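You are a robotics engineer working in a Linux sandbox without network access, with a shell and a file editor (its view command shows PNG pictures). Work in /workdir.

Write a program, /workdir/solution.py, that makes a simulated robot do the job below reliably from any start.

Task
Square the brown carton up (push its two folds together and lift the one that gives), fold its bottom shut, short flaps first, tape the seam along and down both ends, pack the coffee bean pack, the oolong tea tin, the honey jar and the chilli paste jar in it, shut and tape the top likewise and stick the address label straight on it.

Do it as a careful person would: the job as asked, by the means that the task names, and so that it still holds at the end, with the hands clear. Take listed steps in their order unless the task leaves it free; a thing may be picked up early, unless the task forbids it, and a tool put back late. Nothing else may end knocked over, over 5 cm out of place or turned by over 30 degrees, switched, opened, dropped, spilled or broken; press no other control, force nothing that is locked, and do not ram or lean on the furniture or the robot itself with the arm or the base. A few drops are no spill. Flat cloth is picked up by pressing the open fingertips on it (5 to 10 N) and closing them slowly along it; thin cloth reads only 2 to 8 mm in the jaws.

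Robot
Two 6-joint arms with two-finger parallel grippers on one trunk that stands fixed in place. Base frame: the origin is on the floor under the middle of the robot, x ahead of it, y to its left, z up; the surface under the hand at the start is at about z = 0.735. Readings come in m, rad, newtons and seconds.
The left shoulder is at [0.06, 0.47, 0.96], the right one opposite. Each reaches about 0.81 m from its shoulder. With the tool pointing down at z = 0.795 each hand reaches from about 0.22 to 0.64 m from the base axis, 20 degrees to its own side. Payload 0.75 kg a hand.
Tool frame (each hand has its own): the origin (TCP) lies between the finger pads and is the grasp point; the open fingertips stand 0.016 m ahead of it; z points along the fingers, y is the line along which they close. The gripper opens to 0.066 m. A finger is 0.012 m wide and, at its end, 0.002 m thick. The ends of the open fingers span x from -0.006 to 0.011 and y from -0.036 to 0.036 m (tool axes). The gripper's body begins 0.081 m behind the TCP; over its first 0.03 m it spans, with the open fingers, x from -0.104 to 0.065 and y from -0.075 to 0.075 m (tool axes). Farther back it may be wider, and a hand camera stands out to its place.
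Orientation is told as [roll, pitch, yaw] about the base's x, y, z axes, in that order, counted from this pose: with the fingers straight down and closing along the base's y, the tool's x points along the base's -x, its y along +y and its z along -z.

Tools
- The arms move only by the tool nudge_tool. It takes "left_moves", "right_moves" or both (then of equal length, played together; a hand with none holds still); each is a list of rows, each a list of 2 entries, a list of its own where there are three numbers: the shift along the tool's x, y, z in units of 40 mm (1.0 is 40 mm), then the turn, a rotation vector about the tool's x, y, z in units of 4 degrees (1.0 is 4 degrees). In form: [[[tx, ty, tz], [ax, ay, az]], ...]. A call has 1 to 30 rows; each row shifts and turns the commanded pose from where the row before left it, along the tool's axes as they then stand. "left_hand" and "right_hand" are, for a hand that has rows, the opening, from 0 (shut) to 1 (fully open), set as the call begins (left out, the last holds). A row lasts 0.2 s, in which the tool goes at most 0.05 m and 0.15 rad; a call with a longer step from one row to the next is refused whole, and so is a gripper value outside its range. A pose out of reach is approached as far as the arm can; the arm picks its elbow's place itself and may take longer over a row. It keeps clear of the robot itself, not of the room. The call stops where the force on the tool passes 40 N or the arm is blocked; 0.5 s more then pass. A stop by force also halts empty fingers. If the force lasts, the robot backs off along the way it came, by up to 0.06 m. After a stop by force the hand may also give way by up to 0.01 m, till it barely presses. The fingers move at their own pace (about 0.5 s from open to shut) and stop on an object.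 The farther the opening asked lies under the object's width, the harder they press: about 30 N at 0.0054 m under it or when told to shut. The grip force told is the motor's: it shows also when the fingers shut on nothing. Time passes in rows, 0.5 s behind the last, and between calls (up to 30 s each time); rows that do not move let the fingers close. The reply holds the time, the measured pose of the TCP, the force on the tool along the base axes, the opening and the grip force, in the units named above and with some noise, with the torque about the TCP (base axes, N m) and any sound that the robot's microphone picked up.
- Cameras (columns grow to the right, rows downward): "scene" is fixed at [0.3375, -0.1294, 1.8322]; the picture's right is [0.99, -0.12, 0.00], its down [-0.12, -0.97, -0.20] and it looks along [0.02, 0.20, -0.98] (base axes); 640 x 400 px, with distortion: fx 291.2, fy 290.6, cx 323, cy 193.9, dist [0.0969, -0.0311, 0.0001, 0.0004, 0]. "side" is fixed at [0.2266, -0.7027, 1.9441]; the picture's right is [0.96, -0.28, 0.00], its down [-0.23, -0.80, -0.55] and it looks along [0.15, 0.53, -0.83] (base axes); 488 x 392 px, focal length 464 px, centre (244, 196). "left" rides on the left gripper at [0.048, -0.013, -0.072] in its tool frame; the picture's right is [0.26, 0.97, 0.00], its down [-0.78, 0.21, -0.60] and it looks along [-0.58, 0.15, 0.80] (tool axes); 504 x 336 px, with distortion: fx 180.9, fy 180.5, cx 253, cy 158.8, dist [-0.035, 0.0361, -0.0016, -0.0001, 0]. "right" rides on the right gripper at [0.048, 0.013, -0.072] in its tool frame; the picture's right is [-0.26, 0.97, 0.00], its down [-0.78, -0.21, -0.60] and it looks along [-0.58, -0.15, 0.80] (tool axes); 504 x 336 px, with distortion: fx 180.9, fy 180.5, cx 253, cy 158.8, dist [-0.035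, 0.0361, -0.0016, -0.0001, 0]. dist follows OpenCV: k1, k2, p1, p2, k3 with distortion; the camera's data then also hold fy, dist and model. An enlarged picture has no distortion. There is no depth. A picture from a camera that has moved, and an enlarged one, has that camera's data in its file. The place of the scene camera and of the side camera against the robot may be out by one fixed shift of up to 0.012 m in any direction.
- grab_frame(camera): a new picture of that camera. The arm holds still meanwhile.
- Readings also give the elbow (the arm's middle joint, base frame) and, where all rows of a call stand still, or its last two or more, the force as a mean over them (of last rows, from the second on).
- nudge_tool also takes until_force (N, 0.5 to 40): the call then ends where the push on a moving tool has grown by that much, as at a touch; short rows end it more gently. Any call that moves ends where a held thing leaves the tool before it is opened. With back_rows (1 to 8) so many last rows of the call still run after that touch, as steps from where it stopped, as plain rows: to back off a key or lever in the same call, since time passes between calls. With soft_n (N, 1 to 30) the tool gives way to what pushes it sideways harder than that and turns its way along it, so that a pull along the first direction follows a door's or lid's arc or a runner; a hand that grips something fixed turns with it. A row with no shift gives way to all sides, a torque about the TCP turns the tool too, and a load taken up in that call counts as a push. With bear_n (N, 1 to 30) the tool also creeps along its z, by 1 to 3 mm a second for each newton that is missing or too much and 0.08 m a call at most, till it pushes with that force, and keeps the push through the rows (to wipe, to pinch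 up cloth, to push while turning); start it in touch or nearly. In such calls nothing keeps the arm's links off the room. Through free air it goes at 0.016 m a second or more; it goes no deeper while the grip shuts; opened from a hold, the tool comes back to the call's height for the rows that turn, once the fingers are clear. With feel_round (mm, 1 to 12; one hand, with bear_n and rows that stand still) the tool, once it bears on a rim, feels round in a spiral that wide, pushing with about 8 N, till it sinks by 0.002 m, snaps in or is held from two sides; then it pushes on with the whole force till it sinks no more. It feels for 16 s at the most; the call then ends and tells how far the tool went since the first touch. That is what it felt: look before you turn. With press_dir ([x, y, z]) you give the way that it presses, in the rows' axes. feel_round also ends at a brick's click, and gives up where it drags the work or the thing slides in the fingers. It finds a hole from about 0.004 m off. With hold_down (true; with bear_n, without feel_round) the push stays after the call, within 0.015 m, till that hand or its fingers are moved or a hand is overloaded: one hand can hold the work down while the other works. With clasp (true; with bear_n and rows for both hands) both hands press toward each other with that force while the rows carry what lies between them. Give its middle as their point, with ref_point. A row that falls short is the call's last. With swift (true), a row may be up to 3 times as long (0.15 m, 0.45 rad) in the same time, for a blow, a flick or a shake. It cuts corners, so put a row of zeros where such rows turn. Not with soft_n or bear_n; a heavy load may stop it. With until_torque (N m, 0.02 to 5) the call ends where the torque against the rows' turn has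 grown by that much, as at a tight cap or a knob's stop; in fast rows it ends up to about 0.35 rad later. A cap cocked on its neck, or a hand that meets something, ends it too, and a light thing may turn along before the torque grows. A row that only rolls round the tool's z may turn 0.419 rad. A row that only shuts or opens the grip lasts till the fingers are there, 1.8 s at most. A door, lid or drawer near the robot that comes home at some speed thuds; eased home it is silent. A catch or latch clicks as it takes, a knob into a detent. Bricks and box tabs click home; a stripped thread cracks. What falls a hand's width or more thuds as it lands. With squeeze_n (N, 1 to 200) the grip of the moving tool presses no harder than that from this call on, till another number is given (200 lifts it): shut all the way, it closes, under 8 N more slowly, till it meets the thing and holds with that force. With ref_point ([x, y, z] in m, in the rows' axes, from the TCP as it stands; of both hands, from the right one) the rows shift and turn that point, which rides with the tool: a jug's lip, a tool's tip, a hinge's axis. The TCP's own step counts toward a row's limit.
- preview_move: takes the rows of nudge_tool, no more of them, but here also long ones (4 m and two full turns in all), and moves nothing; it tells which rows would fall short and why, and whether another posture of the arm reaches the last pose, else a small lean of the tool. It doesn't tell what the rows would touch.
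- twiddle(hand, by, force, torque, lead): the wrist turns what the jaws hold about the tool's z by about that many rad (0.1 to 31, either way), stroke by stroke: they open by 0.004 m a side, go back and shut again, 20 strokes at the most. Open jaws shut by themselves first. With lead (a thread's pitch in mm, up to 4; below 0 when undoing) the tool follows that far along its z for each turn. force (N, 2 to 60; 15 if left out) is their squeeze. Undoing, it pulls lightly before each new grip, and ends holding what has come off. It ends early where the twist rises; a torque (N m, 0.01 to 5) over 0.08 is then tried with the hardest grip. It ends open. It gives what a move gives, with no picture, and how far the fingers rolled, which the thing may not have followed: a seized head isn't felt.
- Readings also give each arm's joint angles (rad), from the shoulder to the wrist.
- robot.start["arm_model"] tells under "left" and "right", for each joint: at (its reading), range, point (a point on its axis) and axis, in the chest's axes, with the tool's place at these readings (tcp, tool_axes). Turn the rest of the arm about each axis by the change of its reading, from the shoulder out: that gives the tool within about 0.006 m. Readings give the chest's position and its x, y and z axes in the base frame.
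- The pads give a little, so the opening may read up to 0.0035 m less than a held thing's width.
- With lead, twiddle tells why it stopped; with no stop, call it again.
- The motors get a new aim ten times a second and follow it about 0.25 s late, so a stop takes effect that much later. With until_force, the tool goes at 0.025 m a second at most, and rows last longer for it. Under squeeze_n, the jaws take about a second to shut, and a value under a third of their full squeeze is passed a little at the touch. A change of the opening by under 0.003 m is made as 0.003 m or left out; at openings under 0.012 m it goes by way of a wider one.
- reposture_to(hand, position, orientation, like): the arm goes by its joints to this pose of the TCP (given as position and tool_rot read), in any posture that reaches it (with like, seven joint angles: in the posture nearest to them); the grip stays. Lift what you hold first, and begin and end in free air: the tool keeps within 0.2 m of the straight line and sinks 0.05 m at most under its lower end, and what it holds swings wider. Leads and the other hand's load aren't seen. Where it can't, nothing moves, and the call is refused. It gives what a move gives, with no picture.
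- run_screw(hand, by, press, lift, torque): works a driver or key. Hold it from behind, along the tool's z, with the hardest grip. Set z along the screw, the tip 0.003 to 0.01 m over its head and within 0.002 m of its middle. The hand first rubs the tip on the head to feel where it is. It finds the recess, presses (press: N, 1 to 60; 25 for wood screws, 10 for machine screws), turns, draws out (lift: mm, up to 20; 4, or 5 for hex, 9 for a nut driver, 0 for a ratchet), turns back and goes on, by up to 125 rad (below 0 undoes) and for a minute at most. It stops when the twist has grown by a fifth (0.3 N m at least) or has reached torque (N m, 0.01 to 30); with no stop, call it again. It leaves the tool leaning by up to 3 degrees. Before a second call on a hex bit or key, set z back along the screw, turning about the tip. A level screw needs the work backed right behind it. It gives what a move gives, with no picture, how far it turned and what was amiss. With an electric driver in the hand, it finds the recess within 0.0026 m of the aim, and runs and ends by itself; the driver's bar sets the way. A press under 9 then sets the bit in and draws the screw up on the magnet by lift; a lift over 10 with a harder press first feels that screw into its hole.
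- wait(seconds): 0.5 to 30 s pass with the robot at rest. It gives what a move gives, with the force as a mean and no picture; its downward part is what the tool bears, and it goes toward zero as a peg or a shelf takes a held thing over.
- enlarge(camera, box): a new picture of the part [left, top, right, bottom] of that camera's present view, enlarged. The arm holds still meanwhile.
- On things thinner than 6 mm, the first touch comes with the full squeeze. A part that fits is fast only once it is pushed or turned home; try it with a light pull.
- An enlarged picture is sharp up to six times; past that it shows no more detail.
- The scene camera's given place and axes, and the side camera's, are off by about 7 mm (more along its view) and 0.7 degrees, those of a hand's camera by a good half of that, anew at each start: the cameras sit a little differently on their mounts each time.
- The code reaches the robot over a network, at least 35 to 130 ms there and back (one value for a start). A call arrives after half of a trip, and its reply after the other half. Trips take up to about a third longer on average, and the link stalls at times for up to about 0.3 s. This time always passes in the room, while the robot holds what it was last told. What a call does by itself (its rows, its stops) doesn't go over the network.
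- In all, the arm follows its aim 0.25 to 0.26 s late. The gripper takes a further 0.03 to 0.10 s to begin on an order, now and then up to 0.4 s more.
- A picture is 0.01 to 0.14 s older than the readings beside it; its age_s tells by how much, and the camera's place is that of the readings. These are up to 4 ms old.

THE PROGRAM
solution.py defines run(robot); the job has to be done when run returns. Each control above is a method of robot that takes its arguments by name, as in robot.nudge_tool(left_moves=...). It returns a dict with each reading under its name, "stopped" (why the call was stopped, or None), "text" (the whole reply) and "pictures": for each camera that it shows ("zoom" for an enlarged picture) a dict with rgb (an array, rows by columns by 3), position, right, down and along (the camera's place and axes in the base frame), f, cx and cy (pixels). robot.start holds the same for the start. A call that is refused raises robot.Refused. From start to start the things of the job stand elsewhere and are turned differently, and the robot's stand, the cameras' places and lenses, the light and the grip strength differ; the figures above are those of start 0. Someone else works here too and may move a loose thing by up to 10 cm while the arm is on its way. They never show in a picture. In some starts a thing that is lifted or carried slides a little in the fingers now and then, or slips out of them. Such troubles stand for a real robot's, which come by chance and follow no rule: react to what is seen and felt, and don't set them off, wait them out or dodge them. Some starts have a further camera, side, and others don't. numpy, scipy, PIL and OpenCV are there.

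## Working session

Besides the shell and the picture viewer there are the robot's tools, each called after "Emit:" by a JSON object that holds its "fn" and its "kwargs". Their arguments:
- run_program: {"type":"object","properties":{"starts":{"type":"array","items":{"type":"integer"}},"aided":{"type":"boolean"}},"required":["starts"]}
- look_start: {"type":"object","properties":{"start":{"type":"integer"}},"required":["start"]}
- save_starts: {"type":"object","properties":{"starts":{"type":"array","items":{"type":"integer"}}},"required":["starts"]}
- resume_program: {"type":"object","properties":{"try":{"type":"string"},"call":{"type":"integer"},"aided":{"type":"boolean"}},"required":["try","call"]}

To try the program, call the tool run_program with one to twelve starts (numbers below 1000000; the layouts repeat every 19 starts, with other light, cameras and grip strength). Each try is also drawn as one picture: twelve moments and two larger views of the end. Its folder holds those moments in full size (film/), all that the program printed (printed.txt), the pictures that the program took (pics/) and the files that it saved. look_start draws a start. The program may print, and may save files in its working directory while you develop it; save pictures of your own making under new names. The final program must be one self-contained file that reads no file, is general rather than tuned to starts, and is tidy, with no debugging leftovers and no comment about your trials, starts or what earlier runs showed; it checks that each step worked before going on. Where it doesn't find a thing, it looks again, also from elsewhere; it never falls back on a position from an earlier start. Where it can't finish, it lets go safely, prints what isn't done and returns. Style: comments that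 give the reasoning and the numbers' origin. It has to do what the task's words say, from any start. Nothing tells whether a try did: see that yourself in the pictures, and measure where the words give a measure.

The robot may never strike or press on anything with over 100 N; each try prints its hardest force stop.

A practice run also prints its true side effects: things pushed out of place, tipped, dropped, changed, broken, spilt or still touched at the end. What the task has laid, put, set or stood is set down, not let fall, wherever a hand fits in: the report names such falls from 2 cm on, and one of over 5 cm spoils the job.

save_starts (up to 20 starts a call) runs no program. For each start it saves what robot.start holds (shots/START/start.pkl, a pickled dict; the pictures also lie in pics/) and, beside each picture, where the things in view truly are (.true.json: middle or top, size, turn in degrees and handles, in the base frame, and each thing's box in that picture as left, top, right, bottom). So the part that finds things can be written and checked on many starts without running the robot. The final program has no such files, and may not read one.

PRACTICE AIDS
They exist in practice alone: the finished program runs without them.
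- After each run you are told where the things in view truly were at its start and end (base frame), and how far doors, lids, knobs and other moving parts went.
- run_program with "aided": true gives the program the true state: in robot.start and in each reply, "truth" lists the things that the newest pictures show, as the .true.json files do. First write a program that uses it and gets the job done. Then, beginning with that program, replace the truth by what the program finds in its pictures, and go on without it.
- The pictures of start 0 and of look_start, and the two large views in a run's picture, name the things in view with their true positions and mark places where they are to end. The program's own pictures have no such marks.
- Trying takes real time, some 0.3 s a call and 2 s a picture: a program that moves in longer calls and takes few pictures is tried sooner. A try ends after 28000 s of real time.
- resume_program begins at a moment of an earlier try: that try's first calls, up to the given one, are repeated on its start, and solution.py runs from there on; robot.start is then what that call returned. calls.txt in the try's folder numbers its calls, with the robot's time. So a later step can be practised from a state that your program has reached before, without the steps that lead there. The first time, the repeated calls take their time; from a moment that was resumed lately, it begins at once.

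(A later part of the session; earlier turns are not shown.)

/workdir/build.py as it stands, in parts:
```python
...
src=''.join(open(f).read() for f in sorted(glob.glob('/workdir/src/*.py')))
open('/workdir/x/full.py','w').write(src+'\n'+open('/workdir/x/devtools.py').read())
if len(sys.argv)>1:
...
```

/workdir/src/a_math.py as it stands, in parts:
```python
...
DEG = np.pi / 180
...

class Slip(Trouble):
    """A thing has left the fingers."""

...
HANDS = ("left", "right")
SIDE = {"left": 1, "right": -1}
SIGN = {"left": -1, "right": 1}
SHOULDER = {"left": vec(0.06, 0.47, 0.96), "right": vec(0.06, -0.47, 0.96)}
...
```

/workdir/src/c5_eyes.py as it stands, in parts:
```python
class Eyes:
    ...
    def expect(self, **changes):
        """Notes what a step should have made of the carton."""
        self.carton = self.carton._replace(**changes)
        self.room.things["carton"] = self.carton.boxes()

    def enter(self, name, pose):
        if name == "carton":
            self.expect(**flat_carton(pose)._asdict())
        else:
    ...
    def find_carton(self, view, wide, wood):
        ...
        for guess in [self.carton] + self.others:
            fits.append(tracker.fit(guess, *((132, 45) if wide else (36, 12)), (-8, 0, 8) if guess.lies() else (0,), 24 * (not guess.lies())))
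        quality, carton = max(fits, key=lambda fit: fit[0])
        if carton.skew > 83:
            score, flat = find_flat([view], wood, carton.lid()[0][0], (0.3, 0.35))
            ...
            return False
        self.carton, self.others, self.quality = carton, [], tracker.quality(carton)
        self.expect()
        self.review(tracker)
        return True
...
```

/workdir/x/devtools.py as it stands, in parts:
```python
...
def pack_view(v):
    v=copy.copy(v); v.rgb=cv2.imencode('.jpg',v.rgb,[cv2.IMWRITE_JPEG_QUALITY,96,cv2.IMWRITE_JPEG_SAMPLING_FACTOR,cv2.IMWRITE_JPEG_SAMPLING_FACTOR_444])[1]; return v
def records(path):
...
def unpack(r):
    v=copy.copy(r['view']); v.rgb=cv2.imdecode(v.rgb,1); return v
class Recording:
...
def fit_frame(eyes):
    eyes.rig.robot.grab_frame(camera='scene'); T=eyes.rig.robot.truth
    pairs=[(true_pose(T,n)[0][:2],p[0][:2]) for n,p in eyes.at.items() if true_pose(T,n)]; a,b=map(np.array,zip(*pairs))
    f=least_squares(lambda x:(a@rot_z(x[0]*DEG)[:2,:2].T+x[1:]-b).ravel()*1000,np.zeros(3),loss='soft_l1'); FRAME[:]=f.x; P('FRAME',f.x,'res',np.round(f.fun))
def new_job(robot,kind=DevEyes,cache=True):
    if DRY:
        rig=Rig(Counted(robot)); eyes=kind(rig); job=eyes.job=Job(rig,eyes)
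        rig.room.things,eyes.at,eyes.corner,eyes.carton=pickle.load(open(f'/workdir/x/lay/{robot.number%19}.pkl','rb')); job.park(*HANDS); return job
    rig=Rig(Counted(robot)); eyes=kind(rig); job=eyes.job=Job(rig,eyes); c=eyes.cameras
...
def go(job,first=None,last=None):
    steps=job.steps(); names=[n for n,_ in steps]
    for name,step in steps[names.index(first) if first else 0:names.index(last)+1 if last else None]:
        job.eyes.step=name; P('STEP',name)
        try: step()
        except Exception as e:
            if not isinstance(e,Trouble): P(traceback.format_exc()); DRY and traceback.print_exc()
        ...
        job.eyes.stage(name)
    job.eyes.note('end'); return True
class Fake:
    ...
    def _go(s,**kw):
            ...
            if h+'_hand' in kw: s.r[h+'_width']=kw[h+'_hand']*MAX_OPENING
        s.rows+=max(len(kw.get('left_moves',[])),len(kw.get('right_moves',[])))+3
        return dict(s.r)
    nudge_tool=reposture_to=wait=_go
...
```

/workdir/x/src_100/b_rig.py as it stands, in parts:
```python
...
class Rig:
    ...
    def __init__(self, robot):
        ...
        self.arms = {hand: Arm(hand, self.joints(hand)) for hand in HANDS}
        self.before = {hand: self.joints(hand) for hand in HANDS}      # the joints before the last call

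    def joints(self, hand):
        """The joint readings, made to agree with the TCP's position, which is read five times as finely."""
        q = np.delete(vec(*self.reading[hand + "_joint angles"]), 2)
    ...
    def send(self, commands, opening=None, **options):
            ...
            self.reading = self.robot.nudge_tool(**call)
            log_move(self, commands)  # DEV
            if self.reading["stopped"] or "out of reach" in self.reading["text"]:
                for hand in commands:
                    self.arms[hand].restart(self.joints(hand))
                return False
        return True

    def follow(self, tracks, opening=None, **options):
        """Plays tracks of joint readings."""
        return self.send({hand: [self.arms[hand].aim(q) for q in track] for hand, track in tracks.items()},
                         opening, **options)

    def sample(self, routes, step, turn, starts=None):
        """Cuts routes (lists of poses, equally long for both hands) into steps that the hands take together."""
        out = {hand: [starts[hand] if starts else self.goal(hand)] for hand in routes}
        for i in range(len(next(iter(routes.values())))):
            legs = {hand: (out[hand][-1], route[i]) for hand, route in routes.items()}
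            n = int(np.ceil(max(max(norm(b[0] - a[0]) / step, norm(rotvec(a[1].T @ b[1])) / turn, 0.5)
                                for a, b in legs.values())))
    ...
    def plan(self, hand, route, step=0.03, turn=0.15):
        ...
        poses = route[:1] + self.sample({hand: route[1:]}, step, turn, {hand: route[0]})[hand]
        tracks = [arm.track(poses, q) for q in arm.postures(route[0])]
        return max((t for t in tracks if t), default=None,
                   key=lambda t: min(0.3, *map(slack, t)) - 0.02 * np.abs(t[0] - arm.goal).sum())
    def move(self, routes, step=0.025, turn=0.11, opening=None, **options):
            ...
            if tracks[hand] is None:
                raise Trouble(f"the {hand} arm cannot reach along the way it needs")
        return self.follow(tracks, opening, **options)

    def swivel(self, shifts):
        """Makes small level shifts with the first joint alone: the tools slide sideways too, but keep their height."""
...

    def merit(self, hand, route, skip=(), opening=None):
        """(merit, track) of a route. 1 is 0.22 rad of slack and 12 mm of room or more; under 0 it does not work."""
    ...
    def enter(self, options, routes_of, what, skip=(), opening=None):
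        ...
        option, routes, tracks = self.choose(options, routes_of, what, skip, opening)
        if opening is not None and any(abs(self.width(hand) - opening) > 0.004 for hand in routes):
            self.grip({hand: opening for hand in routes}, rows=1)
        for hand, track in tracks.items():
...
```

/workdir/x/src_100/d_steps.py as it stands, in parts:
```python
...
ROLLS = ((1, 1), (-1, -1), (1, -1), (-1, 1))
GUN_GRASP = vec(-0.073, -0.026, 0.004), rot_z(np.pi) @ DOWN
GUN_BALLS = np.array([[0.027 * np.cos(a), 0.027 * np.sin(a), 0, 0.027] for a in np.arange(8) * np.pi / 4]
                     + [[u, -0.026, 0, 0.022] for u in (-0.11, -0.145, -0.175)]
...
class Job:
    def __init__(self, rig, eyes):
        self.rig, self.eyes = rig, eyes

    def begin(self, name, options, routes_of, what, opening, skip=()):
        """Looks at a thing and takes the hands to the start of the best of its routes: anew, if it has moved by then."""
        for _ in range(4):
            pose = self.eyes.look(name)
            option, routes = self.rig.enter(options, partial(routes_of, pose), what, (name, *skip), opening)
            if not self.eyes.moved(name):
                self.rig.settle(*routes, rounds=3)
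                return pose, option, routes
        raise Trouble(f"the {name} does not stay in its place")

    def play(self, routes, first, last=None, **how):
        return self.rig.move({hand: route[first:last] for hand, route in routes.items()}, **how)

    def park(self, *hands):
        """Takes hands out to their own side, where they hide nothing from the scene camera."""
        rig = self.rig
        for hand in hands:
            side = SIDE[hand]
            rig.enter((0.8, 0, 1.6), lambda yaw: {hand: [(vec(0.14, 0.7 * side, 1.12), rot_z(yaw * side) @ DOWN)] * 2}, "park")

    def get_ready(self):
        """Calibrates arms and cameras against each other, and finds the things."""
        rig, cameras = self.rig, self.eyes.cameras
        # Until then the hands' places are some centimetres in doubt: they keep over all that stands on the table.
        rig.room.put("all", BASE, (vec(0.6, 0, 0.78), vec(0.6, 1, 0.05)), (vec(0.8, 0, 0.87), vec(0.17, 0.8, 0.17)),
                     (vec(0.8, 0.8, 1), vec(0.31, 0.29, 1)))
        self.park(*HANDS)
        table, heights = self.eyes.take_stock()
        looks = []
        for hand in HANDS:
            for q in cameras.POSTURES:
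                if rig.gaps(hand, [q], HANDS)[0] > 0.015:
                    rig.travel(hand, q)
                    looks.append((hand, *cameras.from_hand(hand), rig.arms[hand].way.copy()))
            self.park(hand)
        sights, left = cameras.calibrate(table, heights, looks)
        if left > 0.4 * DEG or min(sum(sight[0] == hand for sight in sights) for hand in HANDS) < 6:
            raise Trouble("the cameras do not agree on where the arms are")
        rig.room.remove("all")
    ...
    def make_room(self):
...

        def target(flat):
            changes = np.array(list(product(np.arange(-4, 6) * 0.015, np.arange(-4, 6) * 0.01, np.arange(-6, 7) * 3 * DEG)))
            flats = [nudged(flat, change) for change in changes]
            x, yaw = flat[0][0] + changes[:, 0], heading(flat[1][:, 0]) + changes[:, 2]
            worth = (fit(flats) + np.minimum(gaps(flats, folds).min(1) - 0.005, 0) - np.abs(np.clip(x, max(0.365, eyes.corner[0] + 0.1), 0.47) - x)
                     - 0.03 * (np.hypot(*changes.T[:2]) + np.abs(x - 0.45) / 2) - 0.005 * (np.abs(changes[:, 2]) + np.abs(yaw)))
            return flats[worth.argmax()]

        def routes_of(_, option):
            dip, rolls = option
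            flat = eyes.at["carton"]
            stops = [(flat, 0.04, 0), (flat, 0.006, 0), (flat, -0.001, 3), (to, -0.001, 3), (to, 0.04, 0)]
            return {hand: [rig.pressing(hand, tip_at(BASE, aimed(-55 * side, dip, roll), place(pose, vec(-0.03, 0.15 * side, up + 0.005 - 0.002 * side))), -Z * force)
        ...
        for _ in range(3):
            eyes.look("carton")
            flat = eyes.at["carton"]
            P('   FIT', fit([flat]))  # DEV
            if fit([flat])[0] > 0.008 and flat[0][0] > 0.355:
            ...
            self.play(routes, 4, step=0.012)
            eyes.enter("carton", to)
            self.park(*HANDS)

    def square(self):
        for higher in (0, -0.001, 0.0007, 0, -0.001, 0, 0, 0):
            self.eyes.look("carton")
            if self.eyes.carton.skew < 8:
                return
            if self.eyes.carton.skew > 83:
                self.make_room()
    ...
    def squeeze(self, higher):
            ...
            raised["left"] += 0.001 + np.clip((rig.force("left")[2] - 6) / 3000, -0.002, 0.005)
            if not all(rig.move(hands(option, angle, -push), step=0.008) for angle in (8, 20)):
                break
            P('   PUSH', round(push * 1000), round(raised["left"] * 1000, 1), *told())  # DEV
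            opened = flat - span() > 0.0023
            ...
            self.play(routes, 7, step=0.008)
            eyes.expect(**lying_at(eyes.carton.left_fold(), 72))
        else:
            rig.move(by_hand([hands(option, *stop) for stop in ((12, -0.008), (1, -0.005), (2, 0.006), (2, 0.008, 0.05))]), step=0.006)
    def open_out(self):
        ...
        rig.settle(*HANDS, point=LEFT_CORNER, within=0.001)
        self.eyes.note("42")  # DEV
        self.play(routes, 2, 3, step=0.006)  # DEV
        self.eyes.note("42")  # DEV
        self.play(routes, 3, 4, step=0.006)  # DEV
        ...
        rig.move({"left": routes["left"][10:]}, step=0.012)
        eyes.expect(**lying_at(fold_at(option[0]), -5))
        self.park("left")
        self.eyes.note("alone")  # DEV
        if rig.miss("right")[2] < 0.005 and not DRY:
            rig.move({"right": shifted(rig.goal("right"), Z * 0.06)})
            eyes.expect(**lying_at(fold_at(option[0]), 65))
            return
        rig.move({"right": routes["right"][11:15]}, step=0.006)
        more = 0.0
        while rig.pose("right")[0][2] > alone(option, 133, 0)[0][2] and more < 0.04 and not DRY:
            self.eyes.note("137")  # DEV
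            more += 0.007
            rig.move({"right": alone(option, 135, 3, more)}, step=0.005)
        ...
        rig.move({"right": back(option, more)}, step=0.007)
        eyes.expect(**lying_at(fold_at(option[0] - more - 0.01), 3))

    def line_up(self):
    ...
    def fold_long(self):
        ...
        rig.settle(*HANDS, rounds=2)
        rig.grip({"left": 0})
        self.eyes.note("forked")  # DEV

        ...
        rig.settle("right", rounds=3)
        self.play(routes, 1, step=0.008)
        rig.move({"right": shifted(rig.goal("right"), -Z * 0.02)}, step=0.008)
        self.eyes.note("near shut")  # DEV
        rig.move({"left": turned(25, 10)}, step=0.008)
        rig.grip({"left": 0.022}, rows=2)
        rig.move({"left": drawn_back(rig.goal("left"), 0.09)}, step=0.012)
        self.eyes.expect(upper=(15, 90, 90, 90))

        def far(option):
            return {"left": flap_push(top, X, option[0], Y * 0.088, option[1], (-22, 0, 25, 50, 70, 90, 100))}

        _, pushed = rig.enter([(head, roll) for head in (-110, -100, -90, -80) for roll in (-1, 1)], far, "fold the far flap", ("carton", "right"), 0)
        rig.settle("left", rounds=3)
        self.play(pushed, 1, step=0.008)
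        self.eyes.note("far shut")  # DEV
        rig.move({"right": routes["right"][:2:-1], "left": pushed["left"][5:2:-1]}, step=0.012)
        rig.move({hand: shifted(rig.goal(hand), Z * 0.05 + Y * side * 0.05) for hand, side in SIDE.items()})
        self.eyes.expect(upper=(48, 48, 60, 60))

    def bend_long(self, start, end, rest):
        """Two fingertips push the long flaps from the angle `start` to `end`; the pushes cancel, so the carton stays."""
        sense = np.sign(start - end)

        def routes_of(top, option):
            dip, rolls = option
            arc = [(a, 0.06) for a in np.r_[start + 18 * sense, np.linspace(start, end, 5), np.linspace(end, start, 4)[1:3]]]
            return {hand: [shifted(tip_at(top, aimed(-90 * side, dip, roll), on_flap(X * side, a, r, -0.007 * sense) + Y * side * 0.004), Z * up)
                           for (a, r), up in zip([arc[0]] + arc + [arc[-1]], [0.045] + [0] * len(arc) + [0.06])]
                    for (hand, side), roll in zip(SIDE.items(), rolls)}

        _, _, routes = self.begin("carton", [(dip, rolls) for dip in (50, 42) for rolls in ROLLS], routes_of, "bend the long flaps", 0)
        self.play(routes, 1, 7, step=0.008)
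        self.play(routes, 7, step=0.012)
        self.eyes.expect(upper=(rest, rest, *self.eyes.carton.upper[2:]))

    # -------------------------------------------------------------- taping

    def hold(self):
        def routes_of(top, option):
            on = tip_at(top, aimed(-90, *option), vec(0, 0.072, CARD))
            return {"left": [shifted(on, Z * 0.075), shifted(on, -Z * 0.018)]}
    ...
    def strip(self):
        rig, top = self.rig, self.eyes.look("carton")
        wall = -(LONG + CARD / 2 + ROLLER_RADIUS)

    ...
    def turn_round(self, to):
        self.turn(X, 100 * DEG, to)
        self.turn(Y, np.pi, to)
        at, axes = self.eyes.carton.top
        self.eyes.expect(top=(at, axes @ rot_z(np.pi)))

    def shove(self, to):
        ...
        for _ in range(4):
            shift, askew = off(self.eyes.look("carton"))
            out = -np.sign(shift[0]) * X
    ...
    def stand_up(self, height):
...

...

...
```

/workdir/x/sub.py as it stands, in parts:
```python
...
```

```bash
cd /workdir && cat > /tmp/p2.py <<'E'
import sys; sys.path.insert(0,'/workdir/x')
from sub import sub
sub('src/b_rig.py',
'''      # the joints before the last call
''','''      # the joints before the last call
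        self.trail = []                 # while something is held: the goals of the hands that hold it, since the grasp
        self.heard = ""                 # what the microphone has picked up
''',
'''            log_move(self, commands)  # DEV
<<>>    def sample(''','''            log_move(self, commands)  # DEV
            self.heard += " ".join(line for line in self.reading["text"].splitlines() if line.startswith("heard"))
            if self.reading["stopped"] or "out of reach" in self.reading["text"]:
                for hand in commands:
                    self.arms[hand].restart(self.joints(hand))
                if "left the tool" in str(self.reading["stopped"]):
                    raise Slip("a thing has slipped out of the fingers")
                return False
        return True

    def follow(self, tracks, opening=None, **options):
        """Plays tracks of joint readings."""
        if self.trail and set(self.trail[0]) <= set(tracks):
            self.trail += [dict(zip(self.trail[0], goals)) for goals in zip(*(tracks[hand] for hand in self.trail[0]))]
        return self.send({hand: [self.arms[hand].aim(q) for q in track] for hand, track in tracks.items()},
                         opening, **options)

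''',
'''        tracks = [arm.track(poses, q) for q in arm.postures(route[0])]
''','''        here = max(apart(route[0], self.goal(hand))) < 1e-6
        tracks = [arm.track(poses, q) for q in ([arm.goal] if here else arm.postures(route[0]))]
''',
'''                raise Trouble(f"the {hand} arm cannot reach along the way it needs")
        return self.follow(tracks, opening, **options)
''','''                raise Trouble(f"the {hand} arm cannot reach along the way it needs")
        if not self.follow(tracks, opening, **options):
            raise Stop("a hand has met something")
''',
'''    def swing(self, hand, q, point=None):<<>>    # ------------------------------------------------------------ planning''',
'''    def take(self, hands, width, squeeze=200):
        """Shuts hands on a thing of that width. The pads give by 3.5 mm; shut on nothing, they read 0."""
        self.grip({hand: 0 for hand in hands}, 3 if squeeze == 200 else 6, squeeze_n=squeeze)
        self.trail = [{hand: self.arms[hand].goal for hand in hands}]
        self.check_hold(width)

    def check_hold(self, width):
        if not all(max(width - 0.006, 0.001) < self.width(hand) < width + 0.005 for hand in self.trail[0]):
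            raise Slip("the fingers do not hold what they should")

    def release(self, opening):
        hands, self.trail = self.trail[0], []
        self.grip({hand: opening for hand in hands}, squeeze_n=200)

    def retrace(self):
        """Takes what is held back the way it came, to where it was picked up."""
        trail, hands = self.trail, self.trail[0]
        here = np.argmin([sum(np.abs(goals[hand] - self.arms[hand].goal).sum() for hand in hands) for goals in trail])
        self.follow({hand: [goals[hand] for goals in trail[here::-1]] for hand in hands})

    def swing(self, hand, q):
        """Goes evenly by the joints to the joint readings q: unlike a straight move, this can pass the straight wrist."""
        arm = self.arms[hand]
        for _ in range(3):
            track = list(arm.sweep(arm.goal, q))
            if self.joints(hand)[4] * q[4] < 0:
                # Rows tell only the tool's pose, not which way the wrist is to bend. A short move by the joints does.
                before = [p for p in track if p[4] * q[4] < 0 and abs(p[4]) > 0.12]
                across, *track = [p for p in track if p[4] * q[4] > 0 and abs(p[4]) > 0.12] + [q, q]
                if before and not self.follow({hand: before}) and self.reading["stopped"]:
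                    break
                self.reposture(hand, across)
            if self.follow({hand: track}) and np.abs(self.joints(hand) - q).max() < 0.3:
                return
            if self.reading["stopped"]:
                break
            arm.goal = self.joints(hand)
        raise Stop(f"the {hand} arm does not get into the posture it needs")

    def reposture(self, hand, q):
        arm = self.arms[hand]
        pose = arm.aim(q)
        try:
            self.reading = self.robot.reposture_to(
                hand=hand, position=pose[0].tolist(), like=np.insert(q, 2, 0.0).tolist(),
                orientation=Rotation.from_matrix(pose[1] @ DOWN).as_euler("xyz").tolist())
        except self.robot.Refused:
            P("   !! REFUSED reposture", hand, q, self.joints(hand), sys.exc_info()[1])  # DEV
            return
        log_move(self, [hand], 'reposture' if np.abs(self.joints(hand) - q).max() > .15 else None)  # DEV
        arm.command = pose
        if self.reading["stopped"]:
            arm.restart(self.joints(hand))
            raise Stop(f"the {hand} arm has met something")

''',
'''    def merit(self''','''    def arm_balls(self, hand, q=None):
        """Balls that cover a whole arm and its load in a picture."""
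        arm = self.arms[hand]
        q = self.joints(hand) if q is None else q
        elbow, wrist, _ = links(hand, q + arm.offset)
        limbs = np.r_[np.linspace(wrist, elbow, 9), np.linspace(elbow, SHOULDER[hand], 9)]
        return np.r_[arm.balls(q, self.width(hand)), np.c_[limbs, [0.045] * 18]] + vec(0, 0, 0, 0.006)

    def withdraw(self, hand):
        """Draws a hand straight out from among the things, till it has 25 mm of room, by the way with the most room."""
        arm, pose = self.arms[hand], self.goal(hand)
        if self.gaps(hand, [arm.goal])[0] > 0.025:
            return
        back, out = -pose[1][:, 2], Y * SIDE[hand]
        best = -np.inf, None
        for way, rows in product((Z, back, Z + back, Z + out, Z + back + out, Z - X), (2, 4, 6, 8)):
            track = arm.track([shifted(pose, unit(way) * 0.016 * (row + 1)) for row in range(rows)], arm.goal)
            if track:
                lack = np.minimum(self.gaps(hand, track) - 0.03, 0)
                best = max(best, (lack.sum() + 8 * lack[-1] - 0.0005 * rows, track), key=lambda pair: pair[0])
        if best[1]:
            self.follow({hand: best[1]})

    def merit(self''',
'''        if opening is not None and any(abs(self.width(hand) - opening) > 0.004 for hand in routes):
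''','''        for hand in routes:
            self.withdraw(hand)
        if opening is not None and any(abs(self.width(hand) - opening) > 0.004 for hand in routes):
''',
'''        if line and np.abs(line[-1] - q).max() < 0.01 and min(map(slack, line)) > min(0.2, slack(q), slack(arm.goal)) - 0.02 \\
                and margin(line) > -0.004 and self.follow({hand: line}):
            return
''','''        if line and np.abs(line[-1] - q).max() < 0.01 and min(map(slack, line)) > min(0.2, slack(q), slack(arm.goal)) - 0.02 \\
                and margin(line) > -0.004:
            if self.follow({hand: line}):
                return
            if self.reading["stopped"]:
                raise Stop(f"the {hand} arm has met something")
''')
sub('src/a_math.py','''class Slip(Trouble):''','''class Stop(Trouble):
    """The robot has stopped a move."""


class Slip(Trouble):''')
sub('src/d_steps.py',
'''SIDE = {"left": 1, "right": -1}
''','','''GUN_GRASP = vec(-0.073, -0.026, 0.004), rot_z(np.pi) @ DOWN
''','',
'''        self.rig, self.eyes = rig, eyes
<<>>    def play(''','''        self.rig, self.eyes = rig, eyes
        self.busy = ()                  # the hands that must stay where they are
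        self.looked = None              # what was looked at last, and the robot's time then
        self.grasp = None               # while the gun is held: the tool's pose in its frame
        self.gun_home, self.gun_put_back = None, True

    def look(self, name, wide=False):
        """Finds a thing: with the hands out of the way, else widely with the arms parked, else from a hand's camera."""
        rig, eyes = self.rig, self.eyes
        if self.looked != (name, rig.reading["time"]):
            free = [hand for hand in HANDS if hand not in self.busy]
            for hand in free:
                self.step_aside(hand, name)
            if wide or not eyes.find(name, eyes.view_of(name, False), False):
                self.park(*free)
                if not eyes.find(name, eyes.view_of(name, True), True) and not any(self.look_from(hand, name) for hand in free):
                    raise Trouble(f"the {name} is not to be found")
            self.looked = name, rig.reading["time"]
        return eyes.carton.top if name == "carton" else eyes.at[name]

    def step_aside(self, hand, name):
        """Takes a hand out to its side if it hides a thing from the scene camera."""
        rig, arm = self.rig, self.rig.arms[hand]

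        def hides(q):
            return self.eyes.hides(rig.arm_balls(hand, q), name) > 0.05

        rig.withdraw(hand)
        if not hides(arm.goal):
            return
        for out, back, up in product((0.07, 0.14, 0.22), (0, -0.07), (0.02, 0.07)):
            end = shifted(rig.goal(hand), vec(back, out * SIDE[hand], up))
            track = arm.track(rig.sample({hand: [end]}, 0.035, 0.12)[hand], arm.goal)
            if track and not hides(track[-1]) and rig.gaps(hand, track).min() > 0.015 and rig.follow({hand: track}):
                return
        self.park(hand)

    def look_from(self, hand, name):
        """Looks for a thing with a hand's camera, from 0.35 m off."""
        rig, eyes = self.rig, self.eyes
        target = eyes.carton.lid()[0][0] if name == "carton" else eyes.at[name][0]
        ahead = place(eyes.cameras.mount[hand], vec(0, -0.14, 0.32))        # in the picture's upper part, over the fingers
        head = heading(target - SHOULDER[hand]) / DEG
        try:
            rig.enter(list(product((70, 55, 40), (1, -1))), lambda option: {hand: [posed(aimed(head, *option), ahead, target)] * 2}, "look")
        except Trouble:
            return False
        view = eyes.close_up(hand)
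        return eyes.find(name, view, True, wood_tints(Plan([view], vec(*target[:2], TABLE), (0.3, 0.3))))

    def begin(self, name, options, routes_of, what, opening, skip=()):
        """Looks at a thing and takes the hands to the start of the best of its routes: anew, if it has moved by then.

        The check with the hands over it is the less sure one; where a second look refutes it, it is not made again."""
        seen = None
        for _ in range(4):
            pose = self.look(name)
            option, routes = self.rig.enter(options, partial(routes_of, pose), what, (name, *skip), opening)
            if seen and apart(seen, pose)[0] < 0.004 or not self.eyes.moved(name, next(iter(routes))):
                self.rig.settle(*routes, rounds=3)
                return pose, option, routes
            seen, self.looked = pose, None
        raise Trouble(f"the {name} does not stay in its place")

    def seen(self):
        self.look("carton")
        return self.eyes.carton

''',
'''        def target(flat):<<>>        def routes_of(_, option):
            dip, rolls''','''        def target(flat):
            changes = np.array(list(product(np.arange(-4, 6) * 0.015, np.arange(-4, 6) * 0.01, np.arange(-6, 7) * 3 * DEG)))
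            flats = [nudged(flat, change) for change in changes]
            x, yaw = flat[0][0] + changes[:, 0], heading(flat[1][:, 0]) + changes[:, 2]
            # On its way the carton must come no nearer to its neighbours than it is, or than 5 mm.
            room = min(gaps([flat], folds).min(), 0.005)
            brush = np.min([gaps([nudged(flat, change * t) for change in changes], folds).min(1) - room for t in (0.2, 0.4, 0.7, 1)], axis=0)
            worth = (fit(flats) + 3 * np.minimum(brush, 0) - np.abs(np.clip(x, max(0.365, eyes.corner[0] + 0.1), 0.47) - x)
                     - 0.03 * (np.hypot(*changes.T[:2]) + np.abs(x - 0.45) / 2) - 0.005 * (np.abs(changes[:, 2]) + np.abs(yaw)))
            return flats[worth.argmax()]

''',
'''            flat = eyes.at["carton"]
            stops''','''            flat = eyes.carton.flat()
            stops''',
'''            eyes.look("carton")
            flat = eyes.at["carton"]
''','''            flat = self.seen().flat()
''',
'''            eyes.enter("carton", to)
            self.park(*HANDS)
''','''            eyes.enter("carton", to)
''',
'''        for higher in (0, -0.001, 0.0007, 0, -0.001, 0, 0, 0):<<>>    def squeeze(''','''        if self.seen().skew > 83:
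            self.make_room()
            self.squeeze(next(self.heights))
            self.park(*HANDS)
        if self.seen().skew < 83:
            self.open_out()

''',
'''        self.gun_home, self.gun_put_back = None, True
''','''        self.gun_home, self.gun_put_back = None, True
        self.heights = iter((0, -0.001, 0.0007) * 9)
''',
'''            if not all(rig.move(hands(option, angle, -push), step=0.008) for angle in (8, 20)):
                break
''','''            try:
                for angle in (8, 20):
                    rig.move(hands(option, angle, -push), step=0.008)
            except Stop:
                break
''',
'''            eyes.expect(**lying_at(eyes.carton.left_fold(), 72))
''','''            eyes.expect_lying(eyes.carton.left_fold(), 70)
''',
'''        self.eyes.note("42")  # DEV
        self.play(routes, 2, 3<<>>        rig.move({"right": routes["right"][10]}''','''        self.eyes.note("42")  # DEV
        self.play(routes, 2, 10, step=0.006)
''',
'''        eyes.expect(**lying_at(fold_at(option[0]), -5))
''','''        eyes.expect_lying(fold_at(option[0]), -5)
''',
'''        if rig.miss("right")[2] < 0.005 and not DRY:
''','''        if DRY: rig.miss = lambda *_: vec(0, 0, 1)  # DEV
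        if rig.miss("right")[2] < 0.005:
''',
'''            eyes.expect(**lying_at(fold_at(option[0]), 65))
''','''            eyes.expect_lying(fold_at(option[0]), 65)
''',
'''        more = 0.0
        while rig.pose("right")[0][2] > alone(option, 133, 0)[0][2] and more < 0.04 and not DRY:
            self.eyes.note("137")  # DEV
''','''        if DRY: del rig.miss  # DEV
        more = 0.0
        while rig.pose("right")[0][2] > alone(option, 133, 0)[0][2] and more < 0.04:
            if DRY: break  # DEV
''',
'''        eyes.expect(**lying_at(fold_at(option[0] - more - 0.01), 3))
''','''        eyes.expect_lying(fold_at(option[0] - more - 0.01), 3)
''',
'''            self.eyes.look("carton")
            _, askew, shift = plan(self.eyes.carton.lid()[0])
            if 0 < shift[0] < 0.008 and abs(askew) < 7 * DEG:
''','''            _, askew, shift = plan(self.seen().lid()[0])
            if 0 < shift[0] < 0.008 and abs(askew) < 7 * DEG:
''',
'''        rig.grip({"left": 0})
        self.eyes.note("forked")''','''        rig.take(["left"], CARD)
        self.eyes.note("forked")''',
'''        rig.grip({"left": 0.022}, rows=2)
''','''        rig.release(0.022)
''',
'''        self.play(routes, 1, step=0.008)
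        self.eyes.expect(upper=(90,) * 4)

    def take_gun(self):<<>>    # ------------------------------------------------------ moving the carton''','''        self.play(routes, 1, step=0.008)
        self.eyes.expect(upper=(90,) * 4)
        self.busy = ("left",)

    @staticmethod
    def gun_on_its_nose(gun, at, angle):
        """The upright tool's pose where it holds the gun at the point `at`, lifted by that angle about its nose."""
        nose = vec(ROLLER[0] + ROLLER_RADIUS, 0, -GUN_HALF)
        return compose(gun, (nose + rot_y(angle) @ (vec(*at[:2], GUN_GRASP[0][2]) - nose), GUN_GRASP[1]))

    def take_gun(self):
        rig = self.rig

        def routes_of(gun, _):
            arc = [self.gun_on_its_nose(gun, GUN_GRASP[0], angle * DEG) for angle in (0, 12, 24)]
            return {"right": [shifted(arc[0], Z * 0.07), *arc, shifted(arc[-1], Z * 0.075)]}

        gun, _, routes = self.begin("gun", [0], routes_of, "take the tape gun", 0.04)
        if self.gun_home is None or self.gun_put_back and apart(gun, self.gun_home)[0] > 0.025:
            self.gun_home = gun
        self.play(routes, 1, 2, step=0.012)
        rig.settle("right")
        self.gun_put_back = False
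        rig.take(["right"], 0.022, 10)
        self.play(routes, 2, 4, step=0.01)
        rig.grip({"right": 0}, squeeze_n=200)
        self.play(routes, 4, step=0.012)
        self.feel_gun()
        rig.room.remove("gun")

    def feel_gun(self):
        self.rig.check_hold(0.022)
        self.grasp = self.eyes.gun_in_hand()
        self.rig.arms["right"].load = balls_at(invert(self.grasp), GUN_BALLS)

    def return_gun(self):
        rig = self.rig
        down = partial(self.gun_on_its_nose, self.gun_home)

        def droop():
            return np.arctan2(self.grasp[1][0, 2], -self.grasp[1][2, 2])

        rig.enter([0], lambda _: {"right": [shifted(down(self.grasp[0], droop()), Z * 0.045)] * 2}, "put the tape gun back")
        rig.settle("right", rounds=3)
        self.feel_gun()
        rig.move({"right": [down(self.grasp[0], droop() * t) for t in (1, 0.75, 0.5, 0.25, 0.05)]}, step=0.01)
        rig.move({"right": shifted(down(self.grasp[0], 0), -Z * 0.002)}, step=0.004)
        rig.release(0.04)
        rig.arms["right"].load, self.grasp, self.gun_put_back = NO_BALLS, None, True
        self.eyes.enter("gun", self.gun_home)
        rig.move({"right": shifted(rig.goal("right"), Z * 0.1)})

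    def strip(self):
        rig, top = self.rig, self.look("carton")
        wall, pressed = -(LONG + CARD / 2 + ROLLER_RADIUS), ROLLER_RADIUS - 0.018
        skip = "carton", "table", "left"

        def gun(s, z, lean, tilt=0):
            u = -Z * np.cos(lean * DEG) - Y * np.sin(lean * DEG)
            axes = np.c_[u, np.cross(u, X), -X] @ rot_y(tilt * DEG)
            return compose(top, compose(posed(axes, ROLLER, vec(0, s, z + CARD)), self.grasp))

        def route(option):
            first, second, tilt = option
            on_wall = [(wall - 0.025, -0.035), (wall - 0.01, -0.035), (wall + 0.014, -0.035), (wall + 0.014, 0.003), (wall - 0.006, 0), (wall - 0.004, 0.03)]
            on_top = [(-0.104, 0.03, 0), (-0.104, 0.022, 0), (-0.104, pressed, 0), (0.018, pressed, -5), (0, 0.04, -5), (-0.1, 0.1, -5)]
            return ([gun(s, z, first) for s, z in on_wall] + [gun(wall + 0.008, 0.04, (first + second) / 2, tilt)]
                    + [gun(s, z, second + more) for s, z, more in on_top])

        def onward(index, firsts):
            """The best route on from that stop, for the gun as it sits in the hand now."""
            self.feel_gun()
            options = list(product(firsts, (-5, 5, -15), (0, 14, -14, 28, -28)))
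            option = rig.choose(options, lambda option: {"right": [rig.goal("right")] + route(option)[index:]}, "tape on", skip)[0]
            return option, {"right": route(option)}

        leans = -56, -50, -62
        rig.enter(list(product(leans, (-5, 5, -15), (0, 14, -14, 28, -28))), lambda option: {"right": route(option)}, "tape", skip)
        option, routes = onward(1, leans)
        self.play(routes, 1, 2, step=0.012)
        rig.settle("right", rounds=3)
        rig.heard = ""
        self.play(routes, 2, 3, step=0.005)
        self.eyes.note("on wall")  # DEV
        self.play(routes, 3, 4, step=0.005)
        P('   RIPS wall', rig.heard.count("rip"), np.round(rig.miss("right") * 1000))  # DEV
        self.play(routes, 4, 6, step=0.01)
        option, routes = onward(6, option[:1])
        self.play(routes, 6, 8, step=0.02, turn=0.1)
        option, routes = onward(8, option[:1])
        self.play(routes, 8, 9)
        rig.settle("right", rounds=2)
        rig.heard = ""
        self.play(routes, 9, 10, step=0.005)
        self.play(routes, 10, 11, step=0.006)
        P('   RIPS top', rig.heard.count("rip"), np.round(rig.miss("right") * 1000))  # DEV
        self.eyes.note("rolled")  # DEV
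        self.play(routes, 11, step=0.012)
        self.feel_gun()
        rig.move({"left": shifted(rig.goal("left"), Z * 0.09 + Y * 0.03)}, step=0.015)
        self.busy = ()

''',
'shift, askew = off(self.eyes.look("carton"))','shift, askew = off(self.look("carton"))',
'''        rig.grip({hand: 0 for hand in HANDS})
        self.eyes.note("pinched")''','''        rig.take(HANDS, CARD)
        self.eyes.others = [self.eyes.carton._replace(top=upright(top, option[1]))]
        self.eyes.note("pinched")''',
'''        rig.grip({hand: 0.025 for hand in HANDS})
        self.play(routes, 12''','''        rig.release(0.025)
        self.play(routes, 12''',
'''        rig.grip({hand: 0 for hand in HANDS})
        self.play(routes, 2, 4''','''        rig.take(HANDS, CARD)
        self.play(routes, 2, 4''',
'''        rig.grip({hand: 0.025 for hand in HANDS})
        self.play(routes, 11''','''        rig.release(0.025)
        self.play(routes, 11''',
'rig, top = self.rig, self.eyes.look("carton")\n        width','rig, top = self.rig, self.look("carton")\n        width',
'''        rig.grip({"left": 0}, rows=5, squeeze_n=15)
''','''        rig.take(["left"], width, 15)
''',
'''        rig.settle("left", rounds=3)
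        self.play(routes, 7, 10''','''        rig.settle("left", rounds=3)
        rig.check_hold(width)
        self.play(routes, 7, 10''',
'''        rig.grip({"left": width + 0.008}, squeeze_n=200)
        self.play(routes, 11, step=0.012)
        self.eyes.enter(name, compose(top, (vec(0, slot, floor), np.eye(3))))
''','''        rig.release(width + 0.008)
        self.eyes.enter(name, compose(top, (vec(0, slot, floor), np.eye(3))))
        self.packed.append(name)
        self.play(routes, 11, step=0.012)
''',
'''        self.heights = iter''','''        self.packed, self.strips = [], 0
        self.heights = iter''',
'''        self.eyes.note("label up")  # DEV
''','''        self.eyes.note("label up")  # DEV
        if not DRY: self.eyes.record('held', 'label', self.eyes.close_up('right'))  # DEV
        rig.room.things["feeder"] = rig.room.things.pop("label")
''',
'''    def tape(self, to):<<>>''','''    def let_go(self):
        """After a mishap: puts back what is still held, and takes the hands out of the way."""
        rig = self.rig
        self.busy = ()
        holds = any(rig.width(hand) > 0.001 for hand in (rig.trail[0] if rig.trail else ()))
        if holds and self.grasp:
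            rig.withdraw("left")
            self.return_gun()
        elif rig.trail:
            if holds:
                rig.retrace()
            rig.release(min(max(map(rig.width, rig.trail[0])) + 0.018, MAX_OPENING))
        rig.arms["right"].load, self.grasp = NO_BALLS, None
        if "gun" not in rig.room.things:
            self.eyes.enter("gun", self.gun_home)
        self.park(*HANDS)
        self.look("carton", wide=True)

    def attempt(self, what, action, done, tries=3):
        """Does a step till its check holds."""
        for _ in range(tries):
            try:
                if done():
                    return
                action()
            except Trouble as trouble:
                print(f"trying to {what}: {trouble}")
                P('   !! MISHAP', what, trouble); self.eyes.note("mishap")  # DEV
                self.let_go()
        if not done():
            raise Trouble(f"could not {what}")

    def tape(self, to):
        self.shove(to)
        self.hold()
        self.take_gun()
        self.strip()
        self.strips += 1
        self.return_gun()
        self.eyes.note("taped")  # DEV

    def bring_up(self, height):
        if self.eyes.carton.skew > 20:
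            self.square()
        self.line_up()
        self.stand_up(height)

    def steps(self):
        seen = self.seen
        inverted, upright, taping = self.work_place(0.912), self.work_place(0.838), self.work_place(0.838, True)

        def stands_at(to):
            return norm((seen().top[0] - to[0])[:2]) < 0.02 and abs(heading(seen().top[1][:, 0])) < 6 * DEG

        def shutting(end, to, start, strips):
            return [(f"short{end}", partial(self.fold_short, start), lambda: min(seen().upper[2:]) > 28),
                    (f"long{end}", self.fold_long, lambda: min(seen().upper[:2]) > 28),
                    (f"tape{end}a", partial(self.tape, to), lambda: self.strips > strips),
                    (f"turn{end}", partial(self.turn_round, to), lambda: self.turns > strips // 2),
                    (f"tape{end}b", partial(self.tape, to), lambda: self.strips > strips + 1)]

        return [("square", self.square, lambda: seen().skew < 8, 6),
                ("up1", partial(self.bring_up, 0.912), lambda: not seen().lies()),
                ("carry1", partial(self.carry, inverted, 0, 2.5), lambda: stands_at(inverted) and abs(seen().skew) < 2.5),
                *shutting(1, inverted, -25, 0),
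                ("lay", partial(self.lay_down, vec(0.47, inverted[0][1], 0)), lambda: seen().lies()),
                ("up2", partial(self.bring_up, 0.838), lambda: not seen().lies()),
                ("carry2", partial(self.carry, upright, -70), lambda: stands_at(upright) and max(seen().upper[2:]) < -20),
                ("splay", partial(self.bend_long, 0, -70, -26), lambda: max(seen().upper[:2]) < -15),
                *((name.split()[0], partial(self.pack, name), lambda name=name: name in self.packed) for name in GOODS),
                ("unsplay", self.unsplay, lambda: min(seen().upper[:2]) > -12),
                *shutting(2, taping, -50, 2),
                ("back", partial(self.shove, upright), lambda: stands_at(upright)),
                ("label", self.stick_label, lambda: "feeder" in self.rig.room.things)]

    def unsplay(self):
        self.rig.room.remove(*GOODS)
        self.bend_long(-26, 9, -3)
''',
'''        self.packed, self.strips = [], 0
''','''        self.packed, self.strips, self.turns = [], 0, 0
''',
'''        self.turn(X, 100 * DEG, to)
        self.turn(Y, np.pi, to)
        at, axes = self.eyes.carton.top
        self.eyes.expect(top=(at, axes @ rot_z(np.pi)))
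''','''        """Turns the carton by half a turn, in two strokes. Its frame is then turned back, as it looks the same."""
        if abs(heading(self.look("carton")[1][:, 0])) < 70 * DEG:
            self.turn(X, 100 * DEG, to)
        elif abs(heading(self.eyes.carton.top[1][:, 0])) < 150 * DEG:
            self.turn(Y, np.pi, to)
        if abs(heading(self.look("carton")[1][:, 0])) > 150 * DEG:
            at, axes = self.eyes.carton.top
            self.eyes.carton = self.eyes.carton._replace(top=(at, axes @ rot_z(np.pi)))
            self.turns += 1
''',
'lambda: self.turns > strips // 2)','lambda: self.turns > strips // 2, 5)',
'''        rig, top = self.rig, self.look("carton")
        width''','''        self.park("right")
        rig, top = self.rig, self.look("carton")
        width''',
'''            side = SIDE[hand]
            rig.enter((0.8''','''            side = SIDE[hand]
            if norm(rig.goal(hand)[0] - vec(0.14, 0.7 * side, 1.12)) > 0.01:
                rig.enter((0.8''')
sub('src/c5_eyes.py','''        self.carton = self.carton._replace(**changes)
        self.room.things["carton"] = self.carton.boxes()
''','''        self.others = [self.carton] + self.others[:1]
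        self.enter_carton(self.carton._replace(**changes))

    def expect_lying(self, fold, skew):
        """The same for a carton that has been opened, which may have sprung back by any angle."""
        self.expect(**lying_at(fold, skew))
        self.others = [self.carton._replace(**lying_at(fold, other)) for other in (0, 20, 40, 58, 72, 86) if abs(other - skew) > 8]

    def enter_carton(self, carton):
        self.carton, self.room.things["carton"] = carton, carton.boxes()
''',
'''self.expect(**flat_carton(pose)._asdict())''','self.enter_carton(flat_carton(pose))',
'''        self.carton, self.others, self.quality = carton, [], tracker.quality(carton)
        self.expect()
''','''        self.others, self.quality = [], tracker.quality(carton)
        self.enter_carton(carton)
''',
'''24 * (not guess.lies())))
        quality, carton = max(fits, key=lambda fit: fit[0])
''','''(not guess.lies()) * (48 if wide else 24)))
        quality, carton = max(fits, key=lambda fit: fit[0] + 0.015 * (fit is fits[0]))
''')
sub('x/devtools.py',
'class DevEyes(Recording,Eyes):<<>>def fit_frame','''def cerr(c,r):
    true=r['true']
    if not true: return 'no truth'
    mid=lambda c:place(c.top,-Z*HALF_HIGH)
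    e=np.r_[(mid(c)-mid(true))[:2]*1000,wrap(heading(c.top[1][:,1])-heading(true.top[1][:,1]))/DEG,c.skew-true.skew,np.where(r['known'][0],np.subtract(c.upper,true.upper),0)]
    return ('!! ' if (np.abs(e[:6])>[4,4,2,5,10,10]).any() else '')+'err '+str(np.round(e).astype(int))+(' low '+str(np.round(true.lower).astype(int)) if max(np.abs(np.subtract(true.lower,c.lower)))>8 else '')+(' TILT' if true.top[1][:,2]@c.top[1][:,2]<.997 else '')
class DevEyes(Recording,Eyes):
    "the real eyes, with the truth beside them in the log"
    def told(s,name,view,score,pose,wide,more=''):
        r=s.record('look',name,view,found=pose,others=list(s.others),score=score,wide=wide)
        if name=='carton': P(f'   CARTON #{r["n"]}','WIDE'*wide,more,show(pose),cerr(pose,r)); return
        t=true_pose(r['T'],name); err=t and np.round(np.r_[(pose[0]-t[0])[:2]*1000,wrap(heading(pose[1][:,0])-heading(t[1][:,0]),np.pi)/DEG*(name in('gun','label','coffee bean pack'))],1)
        P('   SEEN','WIDE'*wide,name,round(score,2),np.round(pose[0],3),round(heading(pose[1][:,0])/DEG),'moved',np.round((pose[0]-s.at[name][0])*1000),'err',err,'!!'*bool(t and norm(err[:2])>4))
    def told_moved(s,name,view,out,*more):
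        s.record('moved' if name=='carton' else 'hand',name,view,more=more); P('   !! MOVED' if out else '   LOOK still',name,*more)
    def told_gun(s,view,evidence,numbers,grasp):
        r=s.record('gun','gun',view,found=grasp); t=r['T'].get('red tape gun'); G=compose(s.rig.pose('right'),invert(grasp))
        P('   GUN %.2f phi %.0f'%(evidence,numbers[0]/DEG),np.round(numbers[1:3]*1000),np.round(numbers[3:]/DEG),t and np.round(np.r_[G[1].T@(place(G,vec(-.036,-.0095,0))-t['centre']),G[1].T@(place(G,vec(-.128,-.026,0))-t['handles'][0])]*1000).astype(int))
class DryEyes(Recording,Eyes):
    def view_of(s,*a): pass
    def find(s,*a): return True
    def moved(s,*a): return False
    def gun_in_hand(s): return GUN_GRASP[0],rot_y(-float(os.environ.get('PHI',27))*DEG)@GUN_GRASP[1]
''',
"eyes=kind(rig); job=eyes.job=Job(rig,eyes)\n        rig.room.things,eyes.at,eyes.corner,eyes.carton=pickle.load(open(f'/workdir/x/lay/{robot.number%19}.pkl','rb'));",
"eyes=DryEyes(rig); job=eyes.job=Job(rig,eyes); rig.check_hold=lambda w:None\n        rig.room.things,eyes.at,eyes.corner,eyes.carton=pickle.load(open(f'/workdir/x/lay/{robot.number%19}.pkl','rb')); eyes.enter('carton',eyes.at.pop('carton'));",
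"    pairs=[(true_pose(T,n)[0][:2],p[0][:2]) for n,p in eyes.at.items() if","    pairs=[(true_pose(T,n)[0][:2],p[0][:2]) for n,p in [*eyes.at.items(),('carton',eyes.carton.flat())] if",
'''    steps=job.steps(); names=[n for n,_ in steps]
    for name,step in steps[''','''    steps=job.plan=getattr(job,'places',None) and job.steps() or job.steps(); job.plan=None; names=[s[0] for s in steps]
    for name,*step in steps[''',
"        try: step()\n","        try: job.attempt(name,*step)\n",
"    job.eyes.note('end'); return True","    job.park(*HANDS); job.eyes.note('end'); P('DONE'); return True",
"s.rows+=max(len(kw.get('left_moves',[])),len(kw.get('right_moves',[])))+3\n","s.rows+=max(len(kw.get('left_moves',[])),len(kw.get('right_moves',[])))+3; s.r['time']=s.rows*.2\n",
"v=copy.copy(v); v.rgb=cv2.imencode","v=copy.copy(v); v.hidden=np.packbits(v.hidden>0); v.rgb=cv2.imencode",
"v.rgb=cv2.imdecode(v.rgb,1); return v","v.rgb=cv2.imdecode(v.rgb,1); n=v.rgb.shape[:2]\n    v.hidden=np.unpackbits(v.hidden)[:n[0]*n[1]].reshape(n) if hasattr(v,'hidden') else np.zeros(n,np.uint8); return v",
"    steps=job.plan=getattr(job,'places',None) and job.steps() or job.steps(); job.plan=None; names","    steps=job.steps(); names")
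E
cp -r src /tmp/src_before && python3 /tmp/p2.py && ./build.py e1.py && time ./dry 0 3
```

```text
TROUBLE carry1 could not carry1
layout 0 sim 182 s cpu 1 s 
TROUBLE carry1 could not carry1
layout 3 sim 192 s cpu 3 s open the carton out 0.48
real	0m3.787s
user	0m5.731s
sys	0m0.151s
```

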